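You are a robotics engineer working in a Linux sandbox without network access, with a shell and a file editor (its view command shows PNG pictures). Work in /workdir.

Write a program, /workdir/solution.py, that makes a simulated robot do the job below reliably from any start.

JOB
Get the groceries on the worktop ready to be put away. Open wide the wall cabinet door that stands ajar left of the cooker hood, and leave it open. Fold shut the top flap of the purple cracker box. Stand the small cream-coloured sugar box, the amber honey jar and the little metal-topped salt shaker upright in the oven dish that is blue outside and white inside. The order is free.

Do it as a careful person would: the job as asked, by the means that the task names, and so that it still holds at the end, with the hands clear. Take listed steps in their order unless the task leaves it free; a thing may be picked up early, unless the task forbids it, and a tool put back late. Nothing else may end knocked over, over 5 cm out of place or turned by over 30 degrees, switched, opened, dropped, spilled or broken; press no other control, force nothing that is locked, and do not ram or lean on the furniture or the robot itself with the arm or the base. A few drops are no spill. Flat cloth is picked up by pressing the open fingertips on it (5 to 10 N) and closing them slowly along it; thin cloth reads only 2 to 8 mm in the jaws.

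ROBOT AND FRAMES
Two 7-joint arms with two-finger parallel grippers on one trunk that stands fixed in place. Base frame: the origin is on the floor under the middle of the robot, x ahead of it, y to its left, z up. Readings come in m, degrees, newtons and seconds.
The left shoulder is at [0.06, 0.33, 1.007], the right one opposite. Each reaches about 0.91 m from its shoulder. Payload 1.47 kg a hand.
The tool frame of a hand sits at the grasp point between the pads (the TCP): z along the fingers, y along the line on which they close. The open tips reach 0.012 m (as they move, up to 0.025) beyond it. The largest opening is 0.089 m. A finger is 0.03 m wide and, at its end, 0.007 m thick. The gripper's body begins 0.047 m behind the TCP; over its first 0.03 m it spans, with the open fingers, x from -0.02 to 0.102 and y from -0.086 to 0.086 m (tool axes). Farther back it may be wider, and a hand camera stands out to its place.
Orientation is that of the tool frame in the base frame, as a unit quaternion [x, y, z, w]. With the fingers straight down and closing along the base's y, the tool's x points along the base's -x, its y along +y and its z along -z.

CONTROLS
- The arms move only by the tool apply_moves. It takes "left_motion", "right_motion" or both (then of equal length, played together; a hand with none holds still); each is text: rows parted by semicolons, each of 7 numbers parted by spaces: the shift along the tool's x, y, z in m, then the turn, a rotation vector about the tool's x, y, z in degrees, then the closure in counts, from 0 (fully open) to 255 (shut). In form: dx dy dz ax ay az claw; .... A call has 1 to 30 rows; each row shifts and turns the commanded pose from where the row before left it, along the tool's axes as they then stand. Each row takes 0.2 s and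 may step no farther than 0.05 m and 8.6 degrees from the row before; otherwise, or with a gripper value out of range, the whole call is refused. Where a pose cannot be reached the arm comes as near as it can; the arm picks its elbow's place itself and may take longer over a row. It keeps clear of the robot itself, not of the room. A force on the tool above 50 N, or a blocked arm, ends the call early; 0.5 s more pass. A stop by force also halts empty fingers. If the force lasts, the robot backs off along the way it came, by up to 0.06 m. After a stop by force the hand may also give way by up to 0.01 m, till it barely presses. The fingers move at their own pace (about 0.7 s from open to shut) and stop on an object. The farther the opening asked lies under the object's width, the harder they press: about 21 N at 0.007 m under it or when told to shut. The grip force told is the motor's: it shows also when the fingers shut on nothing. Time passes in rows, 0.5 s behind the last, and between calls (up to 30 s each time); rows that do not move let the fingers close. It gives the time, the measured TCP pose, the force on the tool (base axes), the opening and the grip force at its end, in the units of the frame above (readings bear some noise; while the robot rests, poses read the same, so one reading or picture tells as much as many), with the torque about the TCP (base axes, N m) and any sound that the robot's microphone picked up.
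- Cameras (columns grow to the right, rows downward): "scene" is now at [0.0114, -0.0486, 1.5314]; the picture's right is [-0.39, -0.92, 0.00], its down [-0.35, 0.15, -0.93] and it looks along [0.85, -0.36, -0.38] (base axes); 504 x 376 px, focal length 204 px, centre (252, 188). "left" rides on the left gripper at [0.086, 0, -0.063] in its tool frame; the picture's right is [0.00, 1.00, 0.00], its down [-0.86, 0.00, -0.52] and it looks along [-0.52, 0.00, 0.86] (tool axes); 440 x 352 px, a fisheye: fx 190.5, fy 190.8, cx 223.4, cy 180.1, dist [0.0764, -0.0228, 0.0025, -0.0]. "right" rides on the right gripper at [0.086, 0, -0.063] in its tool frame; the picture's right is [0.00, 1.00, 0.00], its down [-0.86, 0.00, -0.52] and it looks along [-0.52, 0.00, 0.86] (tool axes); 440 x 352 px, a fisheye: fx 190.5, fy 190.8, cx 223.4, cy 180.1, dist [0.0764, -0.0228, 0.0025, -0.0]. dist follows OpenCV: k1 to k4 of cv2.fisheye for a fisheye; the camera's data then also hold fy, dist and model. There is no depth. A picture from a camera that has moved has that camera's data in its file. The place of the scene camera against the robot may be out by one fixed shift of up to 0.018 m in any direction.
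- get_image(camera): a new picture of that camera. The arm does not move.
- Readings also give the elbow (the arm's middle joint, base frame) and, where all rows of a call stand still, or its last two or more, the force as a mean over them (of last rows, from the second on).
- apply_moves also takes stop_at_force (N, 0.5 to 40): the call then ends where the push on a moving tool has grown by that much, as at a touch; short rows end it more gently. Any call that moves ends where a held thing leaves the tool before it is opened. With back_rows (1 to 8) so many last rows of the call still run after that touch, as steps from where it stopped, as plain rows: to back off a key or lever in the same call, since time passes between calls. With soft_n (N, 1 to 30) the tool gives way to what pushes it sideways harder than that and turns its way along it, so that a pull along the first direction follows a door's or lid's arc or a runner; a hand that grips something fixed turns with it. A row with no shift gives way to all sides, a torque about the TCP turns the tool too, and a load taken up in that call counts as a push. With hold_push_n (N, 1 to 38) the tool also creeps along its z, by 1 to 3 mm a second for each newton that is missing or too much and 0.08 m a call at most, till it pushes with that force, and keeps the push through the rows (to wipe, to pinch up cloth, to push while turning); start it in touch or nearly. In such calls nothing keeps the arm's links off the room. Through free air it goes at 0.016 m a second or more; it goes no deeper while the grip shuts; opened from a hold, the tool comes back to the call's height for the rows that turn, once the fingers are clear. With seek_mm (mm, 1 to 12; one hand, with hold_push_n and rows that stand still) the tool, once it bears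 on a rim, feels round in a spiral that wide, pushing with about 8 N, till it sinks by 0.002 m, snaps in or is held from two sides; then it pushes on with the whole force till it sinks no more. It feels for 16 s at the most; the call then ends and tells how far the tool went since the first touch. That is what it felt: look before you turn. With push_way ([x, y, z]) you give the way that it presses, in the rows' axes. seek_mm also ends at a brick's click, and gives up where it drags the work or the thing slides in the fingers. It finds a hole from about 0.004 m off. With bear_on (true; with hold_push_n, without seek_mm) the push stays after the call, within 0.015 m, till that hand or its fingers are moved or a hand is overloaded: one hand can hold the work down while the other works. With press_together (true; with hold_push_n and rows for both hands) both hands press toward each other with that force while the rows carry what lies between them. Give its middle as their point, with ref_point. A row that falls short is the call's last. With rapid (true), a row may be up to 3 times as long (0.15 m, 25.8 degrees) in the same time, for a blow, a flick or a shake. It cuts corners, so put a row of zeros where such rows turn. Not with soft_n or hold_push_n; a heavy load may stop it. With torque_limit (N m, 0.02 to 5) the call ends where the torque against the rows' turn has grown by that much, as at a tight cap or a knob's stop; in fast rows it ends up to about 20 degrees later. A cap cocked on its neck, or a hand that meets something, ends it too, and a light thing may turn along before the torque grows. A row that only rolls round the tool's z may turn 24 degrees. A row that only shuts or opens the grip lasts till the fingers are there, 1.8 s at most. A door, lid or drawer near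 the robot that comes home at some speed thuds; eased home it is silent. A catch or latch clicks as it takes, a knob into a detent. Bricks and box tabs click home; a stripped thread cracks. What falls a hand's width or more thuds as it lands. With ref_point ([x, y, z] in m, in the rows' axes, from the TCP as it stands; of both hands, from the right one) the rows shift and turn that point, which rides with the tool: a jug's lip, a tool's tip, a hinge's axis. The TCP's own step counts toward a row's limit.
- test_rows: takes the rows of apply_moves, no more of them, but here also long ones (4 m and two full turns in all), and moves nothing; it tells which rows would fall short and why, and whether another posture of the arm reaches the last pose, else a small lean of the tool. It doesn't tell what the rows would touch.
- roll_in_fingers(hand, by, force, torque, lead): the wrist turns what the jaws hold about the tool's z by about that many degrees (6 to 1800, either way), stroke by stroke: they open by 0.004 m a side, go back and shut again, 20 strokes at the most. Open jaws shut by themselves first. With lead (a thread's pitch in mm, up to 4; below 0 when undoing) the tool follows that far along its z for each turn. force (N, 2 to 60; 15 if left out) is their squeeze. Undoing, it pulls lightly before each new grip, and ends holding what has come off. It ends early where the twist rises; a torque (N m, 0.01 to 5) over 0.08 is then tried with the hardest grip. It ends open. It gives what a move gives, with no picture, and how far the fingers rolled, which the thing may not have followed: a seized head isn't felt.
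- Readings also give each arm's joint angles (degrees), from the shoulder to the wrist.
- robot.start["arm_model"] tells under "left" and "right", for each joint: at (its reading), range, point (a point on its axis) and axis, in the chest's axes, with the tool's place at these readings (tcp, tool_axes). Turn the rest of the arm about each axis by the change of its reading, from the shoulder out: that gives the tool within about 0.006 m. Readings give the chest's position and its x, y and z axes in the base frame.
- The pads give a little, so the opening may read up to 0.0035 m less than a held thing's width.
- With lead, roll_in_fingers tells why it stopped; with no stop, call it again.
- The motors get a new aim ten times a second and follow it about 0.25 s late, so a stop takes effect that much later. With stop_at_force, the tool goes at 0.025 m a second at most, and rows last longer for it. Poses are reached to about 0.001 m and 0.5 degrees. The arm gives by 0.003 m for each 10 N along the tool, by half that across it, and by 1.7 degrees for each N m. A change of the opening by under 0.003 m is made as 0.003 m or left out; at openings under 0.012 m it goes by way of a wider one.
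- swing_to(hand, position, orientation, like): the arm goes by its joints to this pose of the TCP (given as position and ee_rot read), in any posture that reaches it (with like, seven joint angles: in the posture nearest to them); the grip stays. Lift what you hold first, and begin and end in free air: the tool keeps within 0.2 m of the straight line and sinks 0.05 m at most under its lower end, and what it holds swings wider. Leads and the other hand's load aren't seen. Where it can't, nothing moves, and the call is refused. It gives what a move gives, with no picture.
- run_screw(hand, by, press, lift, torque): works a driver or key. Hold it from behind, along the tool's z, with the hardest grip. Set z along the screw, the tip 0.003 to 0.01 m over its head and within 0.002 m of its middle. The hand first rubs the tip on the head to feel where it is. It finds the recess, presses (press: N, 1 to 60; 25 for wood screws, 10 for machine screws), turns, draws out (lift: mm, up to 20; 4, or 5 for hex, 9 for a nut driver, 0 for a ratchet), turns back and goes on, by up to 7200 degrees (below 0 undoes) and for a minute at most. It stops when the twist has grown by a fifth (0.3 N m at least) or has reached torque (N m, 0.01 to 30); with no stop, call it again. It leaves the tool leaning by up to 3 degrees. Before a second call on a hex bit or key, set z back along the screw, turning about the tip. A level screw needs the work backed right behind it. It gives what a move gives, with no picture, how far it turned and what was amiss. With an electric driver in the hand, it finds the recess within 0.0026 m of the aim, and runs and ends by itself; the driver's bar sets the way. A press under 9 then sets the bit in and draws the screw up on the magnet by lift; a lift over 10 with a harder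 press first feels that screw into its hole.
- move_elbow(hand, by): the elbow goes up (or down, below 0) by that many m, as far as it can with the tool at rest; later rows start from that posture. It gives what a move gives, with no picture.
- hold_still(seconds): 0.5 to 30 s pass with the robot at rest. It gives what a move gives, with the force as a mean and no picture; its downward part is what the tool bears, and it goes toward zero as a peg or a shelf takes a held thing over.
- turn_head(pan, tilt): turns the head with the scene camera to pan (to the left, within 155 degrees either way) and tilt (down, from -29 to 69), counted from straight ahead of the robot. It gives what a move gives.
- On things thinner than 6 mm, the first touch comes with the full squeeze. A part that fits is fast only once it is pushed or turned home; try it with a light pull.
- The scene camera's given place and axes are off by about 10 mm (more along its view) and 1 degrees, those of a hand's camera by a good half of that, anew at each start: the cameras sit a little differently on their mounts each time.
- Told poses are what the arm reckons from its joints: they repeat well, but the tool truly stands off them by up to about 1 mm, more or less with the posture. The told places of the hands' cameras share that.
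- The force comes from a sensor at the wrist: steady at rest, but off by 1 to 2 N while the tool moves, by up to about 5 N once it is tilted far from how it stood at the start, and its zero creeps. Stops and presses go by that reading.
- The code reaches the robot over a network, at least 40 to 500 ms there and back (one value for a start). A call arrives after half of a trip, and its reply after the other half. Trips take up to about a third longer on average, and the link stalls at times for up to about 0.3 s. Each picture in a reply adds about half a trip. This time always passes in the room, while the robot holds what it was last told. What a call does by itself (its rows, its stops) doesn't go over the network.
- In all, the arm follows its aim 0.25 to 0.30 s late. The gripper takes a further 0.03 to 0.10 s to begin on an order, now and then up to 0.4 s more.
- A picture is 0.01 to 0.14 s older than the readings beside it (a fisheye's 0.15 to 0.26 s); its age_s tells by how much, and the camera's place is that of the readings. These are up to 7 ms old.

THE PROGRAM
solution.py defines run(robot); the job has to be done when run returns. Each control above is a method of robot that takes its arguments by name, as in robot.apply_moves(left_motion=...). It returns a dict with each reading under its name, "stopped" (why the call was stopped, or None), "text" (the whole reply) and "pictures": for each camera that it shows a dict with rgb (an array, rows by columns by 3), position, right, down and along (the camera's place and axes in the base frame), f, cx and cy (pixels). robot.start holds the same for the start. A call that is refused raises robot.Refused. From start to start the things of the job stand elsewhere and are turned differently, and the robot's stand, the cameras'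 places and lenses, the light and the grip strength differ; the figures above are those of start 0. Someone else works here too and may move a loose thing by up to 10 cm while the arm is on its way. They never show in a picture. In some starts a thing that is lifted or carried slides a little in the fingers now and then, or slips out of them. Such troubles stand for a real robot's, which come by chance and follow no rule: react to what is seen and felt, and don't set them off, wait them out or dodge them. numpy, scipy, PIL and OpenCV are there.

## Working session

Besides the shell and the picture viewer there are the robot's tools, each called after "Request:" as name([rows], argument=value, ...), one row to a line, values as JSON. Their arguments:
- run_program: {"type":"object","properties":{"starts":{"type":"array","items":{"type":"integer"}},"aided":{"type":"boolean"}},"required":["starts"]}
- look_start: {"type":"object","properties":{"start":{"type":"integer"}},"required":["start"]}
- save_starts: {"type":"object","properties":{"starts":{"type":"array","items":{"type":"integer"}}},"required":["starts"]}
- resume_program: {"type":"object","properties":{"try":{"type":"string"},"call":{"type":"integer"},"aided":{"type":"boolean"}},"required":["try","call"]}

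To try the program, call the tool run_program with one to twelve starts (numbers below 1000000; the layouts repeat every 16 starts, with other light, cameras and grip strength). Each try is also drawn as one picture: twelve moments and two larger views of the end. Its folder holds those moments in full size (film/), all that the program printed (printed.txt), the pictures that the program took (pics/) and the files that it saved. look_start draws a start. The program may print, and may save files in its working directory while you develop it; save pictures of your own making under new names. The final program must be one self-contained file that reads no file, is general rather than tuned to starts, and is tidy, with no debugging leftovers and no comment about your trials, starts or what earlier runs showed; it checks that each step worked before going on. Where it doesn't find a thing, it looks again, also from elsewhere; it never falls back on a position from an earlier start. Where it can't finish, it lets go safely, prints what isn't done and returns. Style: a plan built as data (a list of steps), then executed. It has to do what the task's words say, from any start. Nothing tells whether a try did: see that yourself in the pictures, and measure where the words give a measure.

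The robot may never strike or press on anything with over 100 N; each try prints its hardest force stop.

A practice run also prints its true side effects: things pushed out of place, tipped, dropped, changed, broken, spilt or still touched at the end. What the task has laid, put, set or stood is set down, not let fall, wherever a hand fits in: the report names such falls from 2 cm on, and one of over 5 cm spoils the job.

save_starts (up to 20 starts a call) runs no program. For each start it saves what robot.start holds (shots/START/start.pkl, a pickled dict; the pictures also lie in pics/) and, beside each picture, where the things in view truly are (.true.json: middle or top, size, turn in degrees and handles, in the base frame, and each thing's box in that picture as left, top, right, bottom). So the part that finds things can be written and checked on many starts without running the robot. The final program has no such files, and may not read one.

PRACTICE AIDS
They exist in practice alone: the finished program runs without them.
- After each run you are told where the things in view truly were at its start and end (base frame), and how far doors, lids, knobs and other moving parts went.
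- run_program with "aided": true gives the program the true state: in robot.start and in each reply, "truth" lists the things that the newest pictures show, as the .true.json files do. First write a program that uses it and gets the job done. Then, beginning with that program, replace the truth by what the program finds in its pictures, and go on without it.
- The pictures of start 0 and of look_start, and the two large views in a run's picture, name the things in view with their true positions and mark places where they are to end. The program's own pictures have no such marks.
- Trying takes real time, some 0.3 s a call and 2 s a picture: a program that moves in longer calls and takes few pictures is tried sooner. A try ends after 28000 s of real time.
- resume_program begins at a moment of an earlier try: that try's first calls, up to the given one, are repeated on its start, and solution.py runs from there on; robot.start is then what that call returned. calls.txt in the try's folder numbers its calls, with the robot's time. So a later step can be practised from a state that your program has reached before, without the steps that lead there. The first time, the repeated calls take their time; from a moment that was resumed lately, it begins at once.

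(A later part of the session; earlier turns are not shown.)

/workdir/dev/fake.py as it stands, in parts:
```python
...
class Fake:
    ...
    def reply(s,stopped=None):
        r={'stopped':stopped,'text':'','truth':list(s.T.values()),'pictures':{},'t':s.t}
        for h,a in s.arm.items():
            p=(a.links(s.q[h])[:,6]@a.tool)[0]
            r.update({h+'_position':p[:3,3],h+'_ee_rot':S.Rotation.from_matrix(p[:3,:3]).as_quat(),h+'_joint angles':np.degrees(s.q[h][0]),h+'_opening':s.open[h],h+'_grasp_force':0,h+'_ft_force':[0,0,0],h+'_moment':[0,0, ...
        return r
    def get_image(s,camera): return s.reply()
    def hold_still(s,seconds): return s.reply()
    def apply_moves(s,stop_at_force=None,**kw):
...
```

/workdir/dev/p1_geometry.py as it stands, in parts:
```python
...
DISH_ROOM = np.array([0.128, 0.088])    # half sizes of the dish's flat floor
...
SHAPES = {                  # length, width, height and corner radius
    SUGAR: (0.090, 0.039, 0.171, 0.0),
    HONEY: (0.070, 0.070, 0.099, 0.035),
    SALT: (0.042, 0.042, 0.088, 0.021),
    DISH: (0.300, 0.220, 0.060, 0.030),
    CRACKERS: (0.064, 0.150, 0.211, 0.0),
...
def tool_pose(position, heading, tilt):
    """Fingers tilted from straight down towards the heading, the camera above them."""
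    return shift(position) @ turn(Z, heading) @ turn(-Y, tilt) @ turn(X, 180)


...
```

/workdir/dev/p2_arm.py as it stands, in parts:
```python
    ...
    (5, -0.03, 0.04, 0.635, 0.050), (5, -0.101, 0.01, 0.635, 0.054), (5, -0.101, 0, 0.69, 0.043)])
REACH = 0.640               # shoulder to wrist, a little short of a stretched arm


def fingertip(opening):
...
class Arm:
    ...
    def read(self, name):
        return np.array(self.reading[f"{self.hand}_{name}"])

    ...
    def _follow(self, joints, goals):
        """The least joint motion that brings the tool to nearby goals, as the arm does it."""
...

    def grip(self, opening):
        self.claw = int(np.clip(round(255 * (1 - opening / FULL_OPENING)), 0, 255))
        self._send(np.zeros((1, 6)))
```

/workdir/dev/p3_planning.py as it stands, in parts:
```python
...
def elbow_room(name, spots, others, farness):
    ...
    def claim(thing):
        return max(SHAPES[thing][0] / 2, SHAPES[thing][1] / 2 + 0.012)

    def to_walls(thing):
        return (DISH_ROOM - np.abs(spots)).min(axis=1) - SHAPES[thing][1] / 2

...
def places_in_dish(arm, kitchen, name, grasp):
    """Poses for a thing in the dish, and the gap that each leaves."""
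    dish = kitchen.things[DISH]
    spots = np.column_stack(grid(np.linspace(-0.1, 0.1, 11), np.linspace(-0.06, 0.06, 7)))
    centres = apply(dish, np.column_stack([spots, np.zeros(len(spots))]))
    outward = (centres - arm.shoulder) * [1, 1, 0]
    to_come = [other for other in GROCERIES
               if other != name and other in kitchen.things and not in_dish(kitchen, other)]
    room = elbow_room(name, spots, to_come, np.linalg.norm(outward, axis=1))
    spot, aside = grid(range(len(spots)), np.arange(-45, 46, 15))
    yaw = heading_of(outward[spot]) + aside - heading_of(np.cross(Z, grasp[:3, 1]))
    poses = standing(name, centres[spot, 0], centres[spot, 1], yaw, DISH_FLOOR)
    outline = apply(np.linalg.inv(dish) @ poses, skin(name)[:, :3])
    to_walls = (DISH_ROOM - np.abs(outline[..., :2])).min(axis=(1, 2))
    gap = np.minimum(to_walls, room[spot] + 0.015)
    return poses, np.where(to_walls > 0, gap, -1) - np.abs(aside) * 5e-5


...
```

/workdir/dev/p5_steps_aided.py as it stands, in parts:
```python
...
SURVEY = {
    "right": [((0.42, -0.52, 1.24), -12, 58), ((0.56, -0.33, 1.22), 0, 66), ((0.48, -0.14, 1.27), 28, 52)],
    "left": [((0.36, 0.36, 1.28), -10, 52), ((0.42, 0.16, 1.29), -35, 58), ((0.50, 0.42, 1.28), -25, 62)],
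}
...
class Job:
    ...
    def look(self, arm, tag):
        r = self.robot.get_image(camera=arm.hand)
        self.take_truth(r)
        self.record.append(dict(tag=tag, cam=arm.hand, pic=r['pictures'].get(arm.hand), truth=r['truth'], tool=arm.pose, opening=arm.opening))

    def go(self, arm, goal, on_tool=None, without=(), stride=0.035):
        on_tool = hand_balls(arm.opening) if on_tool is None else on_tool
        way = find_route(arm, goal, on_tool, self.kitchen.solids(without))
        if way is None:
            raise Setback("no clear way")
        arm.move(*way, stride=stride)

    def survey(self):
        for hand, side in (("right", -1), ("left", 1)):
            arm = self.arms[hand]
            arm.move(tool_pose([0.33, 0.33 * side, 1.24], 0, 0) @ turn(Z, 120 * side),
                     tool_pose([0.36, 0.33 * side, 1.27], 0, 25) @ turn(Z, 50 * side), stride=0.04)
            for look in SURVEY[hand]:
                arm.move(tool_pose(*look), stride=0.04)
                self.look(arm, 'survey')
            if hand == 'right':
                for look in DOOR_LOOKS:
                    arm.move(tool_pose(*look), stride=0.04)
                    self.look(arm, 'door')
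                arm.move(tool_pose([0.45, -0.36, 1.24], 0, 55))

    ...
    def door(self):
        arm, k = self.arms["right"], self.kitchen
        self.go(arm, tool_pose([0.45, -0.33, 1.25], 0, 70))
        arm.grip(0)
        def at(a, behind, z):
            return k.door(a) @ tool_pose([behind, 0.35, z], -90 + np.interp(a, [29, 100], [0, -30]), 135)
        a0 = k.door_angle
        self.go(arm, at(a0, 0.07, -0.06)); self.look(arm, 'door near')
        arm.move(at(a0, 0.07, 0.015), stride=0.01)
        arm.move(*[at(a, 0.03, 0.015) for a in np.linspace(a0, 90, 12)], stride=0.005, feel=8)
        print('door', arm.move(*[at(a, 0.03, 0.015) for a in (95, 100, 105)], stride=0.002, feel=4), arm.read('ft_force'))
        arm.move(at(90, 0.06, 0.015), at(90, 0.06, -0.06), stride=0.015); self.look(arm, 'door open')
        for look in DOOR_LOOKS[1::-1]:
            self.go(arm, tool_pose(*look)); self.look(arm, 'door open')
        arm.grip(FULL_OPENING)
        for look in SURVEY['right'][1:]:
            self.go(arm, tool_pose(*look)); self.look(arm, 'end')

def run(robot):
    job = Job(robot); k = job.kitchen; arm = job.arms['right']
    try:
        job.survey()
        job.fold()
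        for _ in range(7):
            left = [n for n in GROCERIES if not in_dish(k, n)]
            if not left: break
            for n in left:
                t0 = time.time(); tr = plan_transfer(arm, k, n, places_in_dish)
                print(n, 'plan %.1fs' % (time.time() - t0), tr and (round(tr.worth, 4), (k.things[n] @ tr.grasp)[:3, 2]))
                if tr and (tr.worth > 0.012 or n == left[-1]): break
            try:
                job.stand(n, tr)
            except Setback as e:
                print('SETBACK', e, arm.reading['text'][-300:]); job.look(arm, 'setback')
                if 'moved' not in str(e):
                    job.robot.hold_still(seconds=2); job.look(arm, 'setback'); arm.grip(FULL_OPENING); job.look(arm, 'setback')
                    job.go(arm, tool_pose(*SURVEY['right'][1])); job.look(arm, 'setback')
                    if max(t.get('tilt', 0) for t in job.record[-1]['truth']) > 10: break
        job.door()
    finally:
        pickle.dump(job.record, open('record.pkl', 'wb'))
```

```bash
cd /workdir; python3 - <<'E'
s=open('dev/p2_arm.py').read()
s=s.replace('''    def grip(self, opening):''','''    def relax(self):
        """Brings the elbow back up over the line from the shoulder to the hand."""
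        self.reading = self.robot.swing_to(
            hand=self.hand, position=self.read("position").tolist(),
            orientation=self.read("ee_rot").tolist(), like=RELAXED)

    def grip(self, opening):''')
s=s.replace('''a stretched arm
''','''a stretched arm
RELAXED = [0, -35, 0, 130, 0, 30, 0]
''')
open('dev/p2_arm.py','w').write(s)
s=open('dev/p3_planning.py').read()
s=s.replace("return (DISH_ROOM - np.abs(spots)).min(axis=1) - SHAPES[thing][1] / 2","return (DISH_ROOM - np.abs(spots) - [SHAPES[thing][0] / 2, 0.8 * claim(thing)]).min(axis=1)")
s=s.replace("gap = np.minimum(to_walls, room[spot] + 0.015)","gap = np.minimum(to_walls, room[spot] + 0.004)")
s=s.replace("np.linspace(-0.1, 0.1, 11), np.linspace(-0.06, 0.06, 7)","np.linspace(-0.09, 0.09, 13), np.linspace(-0.06, 0.06, 9)")
open('dev/p3_planning.py','w').write(s)
s=open('dev/p5_steps_aided.py').read()
s=s.replace('''    def survey(self):''','''    def home(self, arm):
        self.go(arm, tool_pose([0.50, arm.shoulder[1], 1.26], 0, 58))
        q = arm.joints; t = arm.reading['t']; arm.relax(); print('  relax', np.degrees(q).round(), arm.read('joint angles'), arm.reading['t'] - t, arm.reading['stopped'])
        self.look(arm, 'home')

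    def survey(self):''')
s=s.replace("            if not left: break\n","            job.home(arm)\n            if not left: break\n")
s=s.replace("        self.go(arm, tool_pose([0.45, -0.33, 1.25], 0, 70))\n","        self.go(arm, tool_pose([0.40, -0.33, 1.33], 0, 118))\n")
s=s.replace("        for look in SURVEY['right'][1:]:\n","        self.home(arm)\n        for look in SURVEY['right'][2:]:\n")
open('dev/p5_steps_aided.py','w').write(s)
s=open('dev/fake.py').read()
s=s.replace("    def hold_still(","""    def swing_to(s,hand,position,orientation,like):
        q=np.radians(like)[None]
        for _ in range(5): q,ok=s.arm[hand]._follow(q,s.cmd[hand][None])
        s.q[hand]=q; return s.reply()
    def hold_still(""")
open('dev/fake.py','w').write(s)
E
cat dev/p1_geometry.py dev/p2_arm.py dev/p3_planning.py dev/p5_steps_aided.py > solution.py; time python3 dev/fake.py $(seq 0 15) 2>&1 | grep -E "=====|plan|place|FA|relax|SETB|Error"
```

```text
===== 0
  relax [ -66.  -28.   33.  100. -131.  -55.  141.] [ -0.0035 -41.4731   0.0135 133.5249  -0.0027  29.9544   0.0131] 0.0 None
salt shaker plan 0.5s (np.float64(0.0291), array([ 0.4864, -0.3039, -0.8192]))
  place 0.018546863561492734 [ 0.6888 -0.0387  0.968 ]
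   FAKE: falls short [-91.   7. 110. 110.  19.  45. -48.]
FAILED the right arm fell short of its goal
===== 1
  relax [ -66.  -28.   33.  100. -131.  -55.  141.] [ -0.0035 -41.4731   0.0135 133.5249  -0.0027  29.9544   0.0131] 0.0 None
salt shaker plan 0.5s (np.float64(0.0313), array([ 0.4126, -0.3984, -0.8192]))
  place 0.020500000000000015 [ 0.6514 -0.066   0.968 ]
  relax [-53. -53.  31. 129.  58.  50. -40.] [ -0.0038 -41.4746   0.015  133.5258  -0.0029  29.9549   0.0147] 0.0 None
honey jar plan 0.5s (np.float64(0.033), array([ 0.5704,  0.06  , -0.8192]))
  place 0.021690695852652278 [ 0.6798 -0.1487  0.9735]
  relax [ -4. -42.   3. 133.   5.  30.  -4.] [ -0.0036 -41.4731   0.0143 133.5251  -0.0028  29.9542   0.0139] 0.0 None
sugar box plan 0.7s (np.float64(0.0366), array([ 0.4603,  0.1954, -0.866 ]))
  place 0.025407732629346494 [ 0.5686 -0.0944  1.0095]
  relax [  4. -42.  -3. 133.  -5.  30.   4.] [ -0.0034 -41.4727   0.013  133.5246  -0.0026  29.9543   0.0127] 0.0 None
   FAKE: falls short [-107.  -22.   98.  115.   49.  -75.  -32.]
FAILED the right arm fell short of its goal
===== 2
  relax [ -66.  -28.   33.  100. -131.  -55.  141.] [ -0.0035 -41.4731   0.0135 133.5249  -0.0027  29.9544   0.0131] 0.0 None
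salt shaker plan 0.3s (np.float64(0.0316), array([ 0.5514,  0.1581, -0.8192]))
  place 0.020500000000000015 [0.5856 0.065  0.968 ]
  relax [-28. -45.  20. 132.  34.  36. -25.] [ -0.0034 -41.4732   0.0129 133.524   -0.0026  29.9553   0.0126] 0.0 None
honey jar plan 0.4s (np.float64(0.0332), array([ 0.5485,  0.1677, -0.8192]))
  place 0.021847197616037345 [ 0.6429 -0.0121  0.9735]
  relax [  1. -41.  -1. 134.  -2.  30.   1.] [ -0.0034 -41.4741   0.0133 133.5233  -0.0026  29.957    0.013 ] 0.0 None
sugar box plan 0.8s (np.float64(0.0397), array([ 0.4782,  0.1462, -0.866 ]))
  place 0.02783105247284487 [0.509  0.0226 1.0095]
  relax [ -1. -41.   1. 134.   1.  30.  -1.] [ -0.0039 -41.4721   0.0155 133.525   -0.0031  29.9533   0.0152] 0.0 None
  relax [-12. -42.   9. 133.  15.  31. -11.] [ -0.0032 -41.4745   0.0119 133.5278  -0.0024  29.9529   0.0116] 0.0 None
===== 3
  relax [ -66.  -28.   33.  100. -131.  -55.  141.] [ -0.0035 -41.4731   0.0135 133.5249  -0.0027  29.9544   0.0131] 0.0 None
salt shaker plan 0.4s (np.float64(0.0309), array([-0.01  , -0.5735, -0.8192]))
  place 0.0205 [ 0.614  -0.0306  0.968 ]
  relax [-130.   52.  150.  129.  -55.   47.   38.] [ -0.0037 -41.4744   0.0142 133.5275  -0.0028  29.9531   0.0139] 0.0 None
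honey jar plan 0.4s (np.float64(0.034), array([ 0.5735,  0.01  , -0.8192]))
  place 0.022504230835689018 [ 0.6616 -0.114   0.9735]
  relax [ -2. -41.   2. 134.   3.  30.  -2.] [ -0.0041 -41.4754   0.0165 133.5247  -0.0032  29.9568   0.0162] 0.0 None
sugar box plan 0.8s (np.float64(0.038), array([ 0.4096,  0.2868, -0.866 ]))
  place 0.026555646872592736 [ 0.5329 -0.0633  1.0095]
  relax [  5. -42.  -4. 133.  -6.  30.   5.] [ -0.0035 -41.4721   0.0135 133.524   -0.0027  29.9543   0.0131] 0.0 None
  relax [ -2. -41.   1. 134.   2.  30.  -2.] [ -0.0034 -41.4714   0.0128 133.5243  -0.0025  29.9533   0.0126] 0.0 None
===== 4
  relax [ -66.  -28.   33.  100. -131.  -55.  141.] [ -0.0035 -41.4731   0.0135 133.5249  -0.0027  29.9544   0.0131] 0.0 None
salt shaker plan 0.6s (np.float64(0.0283), array([ 0.4864, -0.3039, -0.8192]))
  place 0.017916538263919674 [ 0.5888 -0.0186  0.968 ]
  relax [-55. -54.  31. 129.  59.  50. -40.] [ -0.0041 -41.4745   0.0162 133.5259  -0.0032  29.9548   0.0159] 0.0 None
honey jar plan 0.4s (np.float64(0.0329), array([ 0.361 , -0.4458, -0.8192]))
  place 0.02200491829073701 [ 0.5654 -0.096   0.9735]
  relax [-19. -43.  13. 133.  23.  32. -17.] [ -0.0038 -41.4757   0.0149 133.5234  -0.0029  29.9584   0.0146] 0.0 None
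sugar box plan 0.8s (np.float64(0.0475), array([ 0.4193, -0.2723, -0.866 ]))
  place 0.03682153212237318 [ 0.4732 -0.0739  1.0095]
  relax [-10. -42.   7. 133.  12.  31.  -9.] [ -0.0044 -41.4724   0.0176 133.5244  -0.0034  29.9542   0.0173] 0.0 None
  relax [ 12. -42.  -9. 133. -15.  31.  11.] [ -0.0036 -41.4725   0.0137 133.526   -0.0027  29.9527   0.0134] 0.0 None
===== 5
  relax [ -66.  -28.   33.  100. -131.  -55.  141.] [ -0.0035 -41.4731   0.0135 133.5249  -0.0027  29.9544   0.0131] 0.0 None
salt shaker plan 0.4s (np.float64(0.0285), array([ 0.5704, -0.06  , -0.8192]))
  place 0.017916538263919674 [ 0.635 -0.055  0.968]
  relax [-36. -46.  24. 131.  42.  39. -30.] [ -0.0037 -41.4731   0.0145 133.5229  -0.0029  29.9564   0.0142] 0.0 None
honey jar plan 0.5s (np.float64(0.0334), array([ 0.5714,  0.05  , -0.8192]))
  place 0.022014785345579865 [ 0.605  -0.13    0.9735]
  relax [ -3. -42.   2. 133.   4.  30.  -3.] [ -0.0038 -41.4746   0.0148 133.5257  -0.0029  29.9551   0.0145] 0.0 None
sugar box plan 0.8s (np.float64(0.0453), array([-0.0609, -0.4963, -0.866 ]))
  place 0.03685259251407989 [ 0.515  -0.1     1.0095]
  relax [-15. -42.  11. 133.  18.  31. -13.] [ -0.0036 -41.473    0.0142 133.523   -0.0028  29.9562   0.0139] 0.0 None
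  relax [ 15. -42. -11. 133. -18.  31.  13.] [ -0.0035 -41.4745   0.0133 133.5273  -0.0026  29.9533   0.013 ] 0.0 None
===== 6
  relax [ -66.  -28.   33.  100. -131.  -55.  141.] [ -0.0035 -41.4731   0.0135 133.5249  -0.0027  29.9544   0.0131] 0.0 None
salt shaker plan 0.6s (np.float64(0.03), array([ 0.3395, -0.0417, -0.9397]))
  place 0.020500000000000015 [0.5134 0.0239 0.968 ]
  relax [-20. -43.  14. 133.  25.  33. -18.] [ -0.0035 -41.4739   0.0135 133.5256  -0.0027  29.9545   0.0131] 0.0 None
honey jar plan 0.3s (np.float64(0.0319), array([ 0.6409, -0.2988, -0.7071]))
  place 0.0224739099906916 [ 0.5693 -0.0541  0.9735]
  relax [ -6. -42.   5. 133.   8.  30.  -6.] [ -0.0036 -41.4748   0.0138 133.5246  -0.0027  29.9564   0.0135] 0.0 None
sugar box plan 0.6s (np.float64(0.0418), array([ 0.227 ,  0.4455, -0.866 ]))
  place 0.029817954180862527 [ 0.4361 -0.0171  1.0095]
  relax [  4. -42.  -3. 133.  -6.  30.   4.] [ -0.0033 -41.4746   0.0125 133.526   -0.0025  29.9549   0.0123] 0.0 None
  relax [-12. -42.   9. 133.  15.  31. -11.] [ -0.0033 -41.4748   0.0125 133.5284  -0.0025  29.9525   0.0122] 0.0 None
===== 7
  relax [ -66.  -28.   33.  100. -131.  -55.  141.] [ -0.0035 -41.4731   0.0135 133.5249  -0.0027  29.9544   0.0131] 0.0 None
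salt shaker plan 0.3s (np.float64(0.0227), array([ 0.7164, -0.3971, -0.5736]))
  place 0.016719877973785865 [0.714  0.0888 0.968 ]
   FAKE: falls short [-72.  11. 104. 119. -75.  23.  75.]
FAILED the right arm fell short of its goal
===== 8
  relax [ -66.  -28.   33.  100. -131.  -55.  141.] [ -0.0035 -41.4731   0.0135 133.5249  -0.0027  29.9544   0.0131] 0.0 None
salt shaker plan 0.6s (np.float64(0.0312), array([ 0.5735,  0.01  , -0.8192]))
  place 0.02013954040558378 [0.66  0.045 0.968]
  relax [-29. -45.  20. 132.  35.  36. -25.] [ -0.004  -41.4741   0.0158 133.5267  -0.0031  29.9536   0.0155] 0.0 None
honey jar plan 0.4s (np.float64(0.033), array([ 0.5649,  0.0996, -0.8192]))
  place 0.021737039002259886 [ 0.72   -0.03    0.9735]
  relax [ -8. -42.   6. 133.  10.  30.  -7.] [ -0.004  -41.4731   0.0156 133.5232  -0.0031  29.9561   0.0153] 0.0 None
sugar box plan 0.5s (np.float64(0.0368), array([ 0.4999,  0.0087, -0.866 ]))
  place 0.02537600997060603 [ 0.615  -0.015   1.0095]
  relax [ 36. -47. -24. 131. -42.  39.  30.] [ -0.0038 -41.4746   0.0146 133.5233  -0.0029  29.9575   0.0143] 0.0 None
  relax [  8. -42.  -6. 133. -11.  30.   8.] [ -0.004  -41.4709   0.0158 133.5243  -0.0031  29.9528   0.0155] 0.0 None
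===== 9
  relax [ -66.  -28.   33.  100. -131.  -55.  141.] [ -0.0035 -41.4731   0.0135 133.5249  -0.0027  29.9544   0.0131] 0.0 None
salt shaker plan 0.6s (np.float64(0.0313), array([ 0.4581,  0.3452, -0.8192]))
  place 0.020500000000000015 [ 0.7439 -0.0203  0.968 ]
  relax [ 18. -43. -13. 133. -22.  32.  16.] [ -0.0041 -41.4781   0.0164 133.531   -0.0032  29.9532   0.0161] 0.0 None
honey jar plan 0.4s (np.float64(0.0331), array([ 0.554 ,  0.1485, -0.8192]))
  place 0.021777507290359127 [ 0.784  -0.1076  0.9735]
  relax [  2. -41.  -2. 134.  -3.  30.   2.] [ -0.0039 -41.4752   0.0154 133.5265  -0.0031  29.9548   0.0151] 0.0 None
sugar box plan 0.5s (np.float64(0.0387), array([-0.0087, -0.4999, -0.866 ]))
  place 0.027227578594723523 [ 0.6602 -0.0459  1.0095]
  relax [-27. -44.  19. 132.  33.  35. -24.] [ -0.0044 -41.4746   0.0175 133.5244  -0.0034  29.9564   0.0172] 0.0 None
  relax [ 12. -42.  -9. 133. -15.  31.  11.] [ -0.0037 -41.4723   0.0143 133.526   -0.0028  29.9525   0.014 ] 0.0 None
===== 10
  relax [ -66.  -28.   33.  100. -131.  -55.  141.] [ -0.0035 -41.4731   0.0135 133.5249  -0.0027  29.9544   0.0131] 0.0 None
salt shaker plan 0.6s (np.float64(0.0301), array([ 0.1867,  0.5423, -0.8192]))
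  place 0.0205 [ 0.56  -0.005  0.968]
  relax [ 17. -42. -12. 133. -21.  32.  15.] [ -0.0038 -41.4725   0.0148 133.5258  -0.0029  29.9529   0.0145] 0.0 None
honey jar plan 0.4s (np.float64(0.0348), array([ 0.1281,  0.3171, -0.9397]))
  place 0.024750000000000008 [ 0.62   -0.065   0.9735]
  relax [ 39. -47. -25. 131. -45.  40.  32.] [ -0.0046 -41.4744   0.0181 133.5257  -0.0036  29.955    0.0179] 0.0 None
sugar box plan 0.6s (np.float64(0.0364), array([ 0.4981,  0.0436, -0.866 ]))
  place 0.025059184419525784 [ 0.515  -0.08    1.0095]
  relax [  0. -41.  -0. 134.  -0.  30.   0.] [ -0.0038 -41.4785   0.0148 133.5294  -0.0029  29.9553   0.0145] 0.0 None
  relax [ -2. -41.   1. 134.   2.  30.  -2.] [ -0.0034 -41.4712   0.0128 133.5253  -0.0025  29.9521   0.0125] 0.0 None
===== 11
  relax [ -66.  -28.   33.  100. -131.  -55.  141.] [ -0.0035 -41.4731   0.0135 133.5249  -0.0027  29.9544   0.0131] 0.0 None
salt shaker plan 0.4s (np.float64(0.0167), array([ 0.2667, -0.7745, -0.5736]))
  place 0.010249999999999999 [0.841  0.0382 0.968 ]
  relax [-116.   58.  146.  128.  -66.   58.   44.] [ -0.0038 -41.4769   0.0151 133.5272  -0.003   29.9559   0.0147] 0.0 None
honey jar plan 0.3s (np.float64(0.0156), array([ 0.6601,  0.2534, -0.7071]))
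  place 0.008046863561492711 [0.7767 0.087  0.9735]
  relax [ 14. -42. -10. 133. -18.  31.  13.] [ -0.0036 -41.4757   0.0139 133.5268  -0.0027  29.9551   0.0136] 0.0 None
sugar box plan 0.4s (np.float64(0.0178), array([ 0.3594, -0.5329, -0.766 ]))
  place 0.009693327838152046 [0.769  0.0124 1.0095]
   FAKE: falls short [-45.  -8.  65. 106.  -8.  33.  21.]
FAILED the right arm fell short of its goal
===== 12
  relax [ -66.  -28.   33.  100. -131.  -55.  141.] [ -0.0035 -41.4731   0.0135 133.5249  -0.0027  29.9544   0.0131] 0.0 None
salt shaker plan 0.5s (np.float64(0.0219), array([ 0.5155,  0.6366, -0.5736]))
  place 0.014454521824250556 [ 0.8274 -0.0484  0.968 ]
  relax [ 10. -42.  -8. 133. -13.  31.  10.] [ -0.0038 -41.4756   0.015  133.5261  -0.003   29.9557   0.0147] 0.0 None
honey jar plan 0.5s (np.float64(0.0321), array([ 0.7061, -0.037 , -0.7071]))
  place 0.021721806350093548 [ 0.8    -0.1244  0.9735]
  relax [  0. -41.  -0. 134.  -0.  30.   0.] [ -0.0038 -41.4723   0.0148 133.5267  -0.0029  29.9518   0.0145] 0.0 None
sugar box plan 0.6s (np.float64(0.0477), array([ 0.3346, -0.3716, -0.866 ]))
  place 0.0350755830317233 [ 0.709  -0.0976  1.0095]
  relax [-24. -44.  17. 132.  29.  34. -21.] [ -0.0035 -41.4749   0.0134 133.5244  -0.0026  29.9567   0.0131] 0.0 None
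   FAKE: falls short [-75.  53. -11.  23. -37. -62.  82.]
  relax [ -3. -41.   2. 134.   3.  30.  -2.] [ -0.0038 -41.4714   0.015  133.5266  -0.003   29.9509   0.0147] 0.0 None
===== 13
  relax [ -66.  -28.   33.  100. -131.  -55.  141.] [ -0.0035 -41.4731   0.0135 133.5249  -0.0027  29.9544   0.0131] 0.0 None
salt shaker plan 0.6s (np.float64(0.0283), array([ 0.5728, -0.03  , -0.8192]))
  place 0.017792049133864382 [ 0.7613 -0.0073  0.968 ]
  relax [  5. -42.  -3. 133.  -6.  30.   4.] [ -0.0038 -41.4739   0.0147 133.5266  -0.0029  29.9535   0.0144] 0.0 None
honey jar plan 0.5s (np.float64(0.0289), array([ 0.1762,  0.2932, -0.9397]))
  place 0.02005017205288599 [ 0.7195 -0.0696  0.9735]
  relax [  9. -42.  -6. 133. -11.  30.   8.] [ -0.004  -41.4744   0.0154 133.5257  -0.0031  29.955    0.0152] 0.0 None
sugar box plan 0.5s (np.float64(0.0484), array([ 0.4872,  0.1125, -0.866 ]))
  place 0.03606063361918274 [ 0.6281 -0.0444  1.0095]
  relax [-12. -42.   9. 133.  15.  31. -11.] [ -0.0036 -41.4761   0.0139 133.5272  -0.0027  29.9551   0.0136] 0.0 None
  relax [  8. -42.  -6. 133. -11.  30.   8.] [ -0.0038 -41.4722   0.0148 133.526   -0.0029  29.9523   0.0145] 0.0 None
===== 14
  relax [ -66.  -28.   33.  100. -131.  -55.  141.] [ -0.0035 -41.4731   0.0135 133.5249  -0.0027  29.9544   0.0131] 0.0 None
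salt shaker plan 0.8s (np.float64(0.0244), array([ 0.2781, -0.5017, -0.8192]))
  place 0.01630819582936323 [ 0.7591 -0.1327  0.968 ]
  relax [-118.   57.  147.  128.  -65.   56.   44.] [ -0.0039 -41.476    0.0154 133.5282  -0.0031  29.9539   0.0151] 0.0 None
honey jar plan 0.5s (np.float64(0.0322), array([ 0.561 , -0.1193, -0.8192]))
  place 0.020996660813585703 [ 0.7034 -0.183   0.9735]
  relax [  1. -41.  -1. 134.  -1.  30.   1.] [ -0.0042 -41.4738   0.0166 133.524   -0.0032  29.956    0.0163] 0.0 None
sugar box plan 0.5s (np.float64(0.0478), array([ 0.4636, -0.1873, -0.866 ]))
  place 0.036158993219481114 [ 0.6061 -0.1336  1.0095]
  relax [ -4. -42.   3. 133.   5.  30.  -4.] [ -0.0039 -41.4759   0.0154 133.5258  -0.0031  29.9562   0.0151] 0.0 None
   FAKE: falls short [-94.  60. -39.   8. -12. -66. 101.]
FAILED the right arm fell short of its goal
===== 15
  relax [ -66.  -28.   33.  100. -131.  -55.  141.] [ -0.0035 -41.4731   0.0135 133.5249  -0.0027  29.9544   0.0131] 0.0 None
salt shaker plan 0.6s (np.float64(0.0285), array([ 0.5649, -0.0996, -0.8192]))
  place 0.01791653826391966 [ 0.736 -0.01   0.968]
  relax [ -9. -42.   7. 133.  11.  31.  -8.] [ -0.0038 -41.4742   0.0148 133.5263  -0.0029  29.9541   0.0145] 0.0 None
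honey jar plan 0.4s (np.float64(0.0327), array([ 0.4967,  0.2868, -0.8192]))
  place 0.021540666759546925 [ 0.7167 -0.0884  0.9735]
  relax [  4. -42.  -3. 133.  -5.  30.   4.] [ -0.004  -41.4727   0.0156 133.5251  -0.0031  29.9538   0.0152] 0.0 None
sugar box plan 0.5s (np.float64(0.0481), array([ 0.4963, -0.0609, -0.866 ]))
  place 0.03631635203745178 [ 0.6234 -0.0713  1.0095]
  relax [-17. -43.  12. 133.  22.  32. -16.] [ -0.0036 -41.4701   0.0141 133.5246  -0.0028  29.9517   0.0138] 0.0 None
  relax [ 12. -42.  -9. 133. -15.  31.  11.] [ -0.0036 -41.4731   0.014  133.5232  -0.0027  29.9561   0.0136] 0.0 None
real	1m3.263s
user	0m58.622s
sys	0m1.303s
```

```bash
cd /workdir; ls -la . dev runs; cat dev/p1_geometry.py
```

```text
.:
total 64
drwxr-xr-x  7 agent agent  4096 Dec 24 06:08 .
drwxr-xr-x 22 root  root   4096 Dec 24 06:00 ..
drwxr-xr-x  2 agent agent  4096 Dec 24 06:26 dev
drwxr-xr-x  2 agent agent  4096 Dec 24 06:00 pics
drwxr-xr-x  8 agent agent  4096 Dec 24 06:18 runs
drwxr-xr-x 18 agent agent  4096 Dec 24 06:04 shots
-rw-r--r--  1 agent agent 33834 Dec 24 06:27 solution.py
drwxr-xr-x  3 agent agent  4096 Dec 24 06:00 start0

dev:
total 2996
drwxr-xr-x 2 agent agent    4096 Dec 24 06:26 .
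drwxr-xr-x 7 agent agent    4096 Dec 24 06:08 ..
-rw-r--r-- 1 agent agent    2470 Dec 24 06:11 base.py
-rw-r--r-- 1 agent agent     706 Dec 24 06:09 e1.py
-rw-r--r-- 1 agent agent    2242 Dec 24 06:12 e2.py
-rw-r--r-- 1 agent agent    1026 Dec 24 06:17 e3.py
-rw-r--r-- 1 agent agent    2543 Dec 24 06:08 exp_common.py
-rw-r--r-- 1 agent agent    3289 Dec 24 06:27 fake.py
-rw-r--r-- 1 agent agent 1215831 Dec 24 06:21 m1.png
-rw-r--r-- 1 agent agent 1748772 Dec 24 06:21 m2.png
-rw-r--r-- 1 agent agent     704 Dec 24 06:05 mont.py
-rw-r--r-- 1 agent agent    8590 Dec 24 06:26 p1_geometry.py
-rw-r--r-- 1 agent agent    7744 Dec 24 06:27 p2_arm.py
-rw-r--r-- 1 agent agent    8997 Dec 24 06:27 p3_planning.py
-rw-r--r-- 1 agent agent    8503 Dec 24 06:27 p5_steps_aided.py
-rw-r--r-- 1 agent agent     622 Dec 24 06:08 t1.py
-rw-r--r-- 1 agent agent    1138 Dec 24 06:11 t2.py
-rw-r--r-- 1 agent agent    1957 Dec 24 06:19 t3.py
-rw-r--r-- 1 agent agent    1162 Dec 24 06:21 t4.py
-rw-r--r-- 1 agent agent     868 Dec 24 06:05 tab.py

runs:
total 32
drwxr-xr-x 8 agent agent 4096 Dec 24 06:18 .
drwxr-xr-x 7 agent agent 4096 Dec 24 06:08 ..
drwxr-xr-x 3 agent agent 4096 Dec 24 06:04 002_start1
drwxr-xr-x 4 agent agent 4096 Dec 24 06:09 003_start7
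drwxr-xr-x 4 agent agent 4096 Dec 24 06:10 004_start7
drwxr-xr-x 4 agent agent 4096 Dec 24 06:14 005_start9
drwxr-xr-x 4 agent agent 4096 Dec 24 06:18 006_start4
drwxr-xr-x 4 agent agent 4096 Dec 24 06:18 006_start5
"""Gets the groceries on the worktop ready to be put away.

The hand cameras survey the kitchen, a list of steps is drawn up from what they
find, and each step is carried out, checked and, if need be, tried again.

Lengths are in metres and angles in degrees (the joints' in radians). A pose is a
4 x 4 matrix in the base frame; most functions also take stacks of poses.
"""
import itertools
from dataclasses import dataclass, field, replace

import cv2
import numpy as np
from scipy.optimize import least_squares
from scipy.spatial.transform import Rotation

# ------------------------------------------------------------------ dimensions

WORKTOP = 0.915             # height of the worktop
CABINET_BOTTOM = 1.467      # height of the wall cabinets' underside
CABINET_DEPTH = 0.335
DOOR_WIDTH, DOOR_THICKNESS, DOOR_STOP = 0.375, 0.019, 100
DISH_FLOOR = WORKTOP + 0.009
DISH_ROOM = np.array([0.128, 0.088])    # half sizes of the dish's flat floor
FULL_OPENING = 0.089

SUGAR, HONEY, SALT = "sugar box", "honey jar", "salt shaker"
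DISH, CRACKERS = "oven dish", "cracker box"
GROCERIES = (SALT, HONEY, SUGAR)
SHAPES = {                  # length, width, height and corner radius
    SUGAR: (0.090, 0.039, 0.171, 0.0),
    HONEY: (0.070, 0.070, 0.099, 0.035),
    SALT: (0.042, 0.042, 0.088, 0.021),
    DISH: (0.300, 0.220, 0.060, 0.030),
    CRACKERS: (0.064, 0.150, 0.211, 0.0),
}


class Setback(Exception):
    """A step did not go as planned; it may be tried again."""


# -------------------------------------------------------------------- geometry

X, Y, Z = np.eye(3)


def unit(vectors):
    return vectors / np.maximum(np.linalg.norm(vectors, axis=-1, keepdims=True), 1e-12)


def grid(*axes):
    """Every combination of the axes' values, as one flat array per axis."""
    return [values.ravel() for values in np.meshgrid(*axes, indexing="ij")]


def vector(x, y, z):
    return np.stack(np.broadcast_arrays(x, y, z), axis=-1).astype(float)


def shift(offset):
    pose = np.tile(np.eye(4), np.shape(offset)[:-1] + (1, 1))
    pose[..., :3, 3] = offset
    return pose


def turn(axis, degrees=1.0):
    """A turn about the axis, by the given degrees times the axis' length."""
    rotvec = np.radians(degrees)[..., None] * axis
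    pose = shift(np.zeros(rotvec.shape))
    matrices = Rotation.from_rotvec(rotvec.reshape(-1, 3)).as_matrix()
    pose[..., :3, :3] = matrices.reshape(rotvec.shape + (3,))
    return pose


def turn_of(poses):
    """The rotation vectors of the poses, in degrees."""
    rotations = Rotation.from_matrix(poses[..., :3, :3].reshape(-1, 3, 3))
    return np.degrees(rotations.as_rotvec()).reshape(poses.shape[:-2] + (3,))


def where(poses):
    return poses[..., :3, 3]


def apply(poses, points):
    return points @ np.swapaxes(poses[..., :3, :3], -1, -2) + where(poses)[..., None, :]


def heading_of(vectors):
    return np.degrees(np.arctan2(vectors[..., 1], vectors[..., 0]))


def tool_pose(position, heading, tilt):
    """Fingers tilted from straight down towards the heading, the camera above them."""
    return shift(position) @ turn(Z, heading) @ turn(-Y, tilt) @ turn(X, 180)


def leg(start, end, stride, twist):
    """Poses along the straight way to the end, at most a stride and a twist apart."""
    start, end = np.broadcast_arrays(start, end)
    way, rotvec = where(end) - where(start), turn_of(np.linalg.inv(start) @ end)
    count = max(np.linalg.norm(way, axis=-1).max() / stride,
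                np.linalg.norm(rotvec, axis=-1).max() / twist, 1)
    shares = np.linspace(0, 1, int(np.ceil(count)) + 1)[1:]
    return [shift(way * share) @ start @ turn(rotvec * share) for share in shares]


def rounded_outline(length, width, radius, spacing):
    """Points round a rectangle with rounded corners, and their outward normals."""
    points, normals = [], []
    for quarter, (along, across) in enumerate([(length, width), (width, length)] * 2):
        straight = across - 2 * radius
        offsets = (np.arange(n := int(np.ceil(straight / spacing))) + 0.5) / max(n, 1) - 0.5
        angles = (np.arange(m := int(np.ceil(1.6 * radius / spacing))) + 0.5) / max(m, 1)
        arc = vector(np.cos(angles * np.pi / 2), np.sin(angles * np.pi / 2), 0)
        corner = np.array([along / 2 - radius, straight / 2, 0])
        quadrant = turn(Z, 90 * quarter)
        points.append(apply(quadrant, np.vstack([vector(along / 2, offsets * straight, 0),
                                                 corner + radius * arc])))
        normals.append(apply(quadrant, np.vstack([np.tile(X, (n, 1)), arc])))
    return np.vstack(points), np.vstack(normals)


@dataclass
class Solid:
    """A block about its pose, with rounded upright edges; with a wall, only that wall."""
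    pose: np.ndarray
    length: float
    width: float
    height: float
    radius: float = 0.0
    wall: float = 0.0

    @classmethod
    def between(cls, frame, low, high):
        return cls(frame @ shift(np.add(low, high) / 2), *np.subtract(high, low))

    def distance(self, points):
        x, y, z = np.moveaxis(np.abs((points - where(self.pose)) @ self.pose[:3, :3]), -1, 0)
        side = self._corner(x - self.length / 2 + self.radius,
                            y - self.width / 2 + self.radius) - self.radius
        if self.wall:
            side = np.abs(side + self.wall / 2) - self.wall / 2
        return self._corner(side, z - self.height / 2)

    @staticmethod
    def _corner(a, b):
        return np.hypot(np.maximum(a, 0), np.maximum(b, 0)) + np.minimum(np.maximum(a, b), 0)


def clearance(balls, solids):
    """The least gap between balls (..., n, 4: centre and radius) and the solids."""
    gaps = [(solid.distance(balls[..., :3]) - balls[..., 3]).min(axis=-1) for solid in solids]
    return np.min(gaps, axis=0)


def carried(poses, balls):
    """Balls that ride with the poses."""
    centres = apply(poses, balls[:, :3])
    return np.concatenate([centres, np.broadcast_to(balls[:, 3:], centres[..., :1].shape)], -1)


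def skin(name):
    """A thing's sides as balls of no size, in its own frame."""
    length, width, height, radius = SHAPES[name]
    ring = rounded_outline(length, width, max(radius, 0.001), 0.02)[0]
    points = np.vstack([ring + level * Z for level in np.linspace(-height / 2, height / 2, 5)])
    return np.column_stack([points, np.zeros(len(points))])


def standing(name, x, y, yaw=0.0, floor=WORKTOP):
    """The pose of a thing's middle when it stands upright."""
    return shift(vector(x, y, floor + SHAPES[name][2] / 2)) @ turn(Z, yaw)


@dataclass
class Kitchen:
    """What is known of the room. The cabinet's frame lies at the foot of the door's
    hinge, with x into the wall and y along the front."""
    things: dict = field(default_factory=dict)
    cabinet: np.ndarray = None
    door_angle: float = 0.0
    flap_angle: float = 90.0

    def door(self, angle=None):
        return self.cabinet @ turn(Z, self.door_angle if angle is None else angle)

    def solids(self, without=()):
        """Everything that the arm has to keep off."""
        cabinet = shift([0.38, -1.0, CABINET_BOTTOM]) if self.cabinet is None else self.cabinet
        depth = 1.0 if self.cabinet is None else CABINET_DEPTH
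        solids = [Solid.between(np.eye(4), (0.22, -2, 0), (2, 2, WORKTOP)),
                  Solid.between(cabinet, (depth, -2, -1), (2, 2, 1)),
                  Solid.between(cabinet, (-0.045, 0, 0), (1, 2, 1)),
                  Solid.between(cabinet, (-0.19, -0.8, 0.04), (1, -0.05, 1))]
        if self.cabinet is not None and "door" not in without:
            solids.append(Solid.between(self.door(), (-0.045, 0, 0),
                                        (DOOR_THICKNESS, DOOR_WIDTH, 0.8)))
        for name, pose in self.things.items():
            if name in without:
                continue
            length, width, height, radius = SHAPES[name]
            if name == DISH:
                solids += [Solid(pose, length, width, height, radius, wall=0.012),
                           Solid(pose @ shift(-Z * height / 2), length, width,
                                 2 * (DISH_FLOOR - WORKTOP), radius)]
                solids += [Solid(pose @ shift([0.162 * end, 0, 0.025]), 0.026, 0.12, 0.01)
                           for end in (-1, 1)]
            elif name == CRACKERS:
                flap = length * np.sin(np.radians(min(self.flap_angle, 90)))
                solids.append(Solid(pose @ shift(Z * flap / 2), length, width, height + flap))
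            else:
                solids.append(Solid(pose, length, width, height, radius))
        return solids
```

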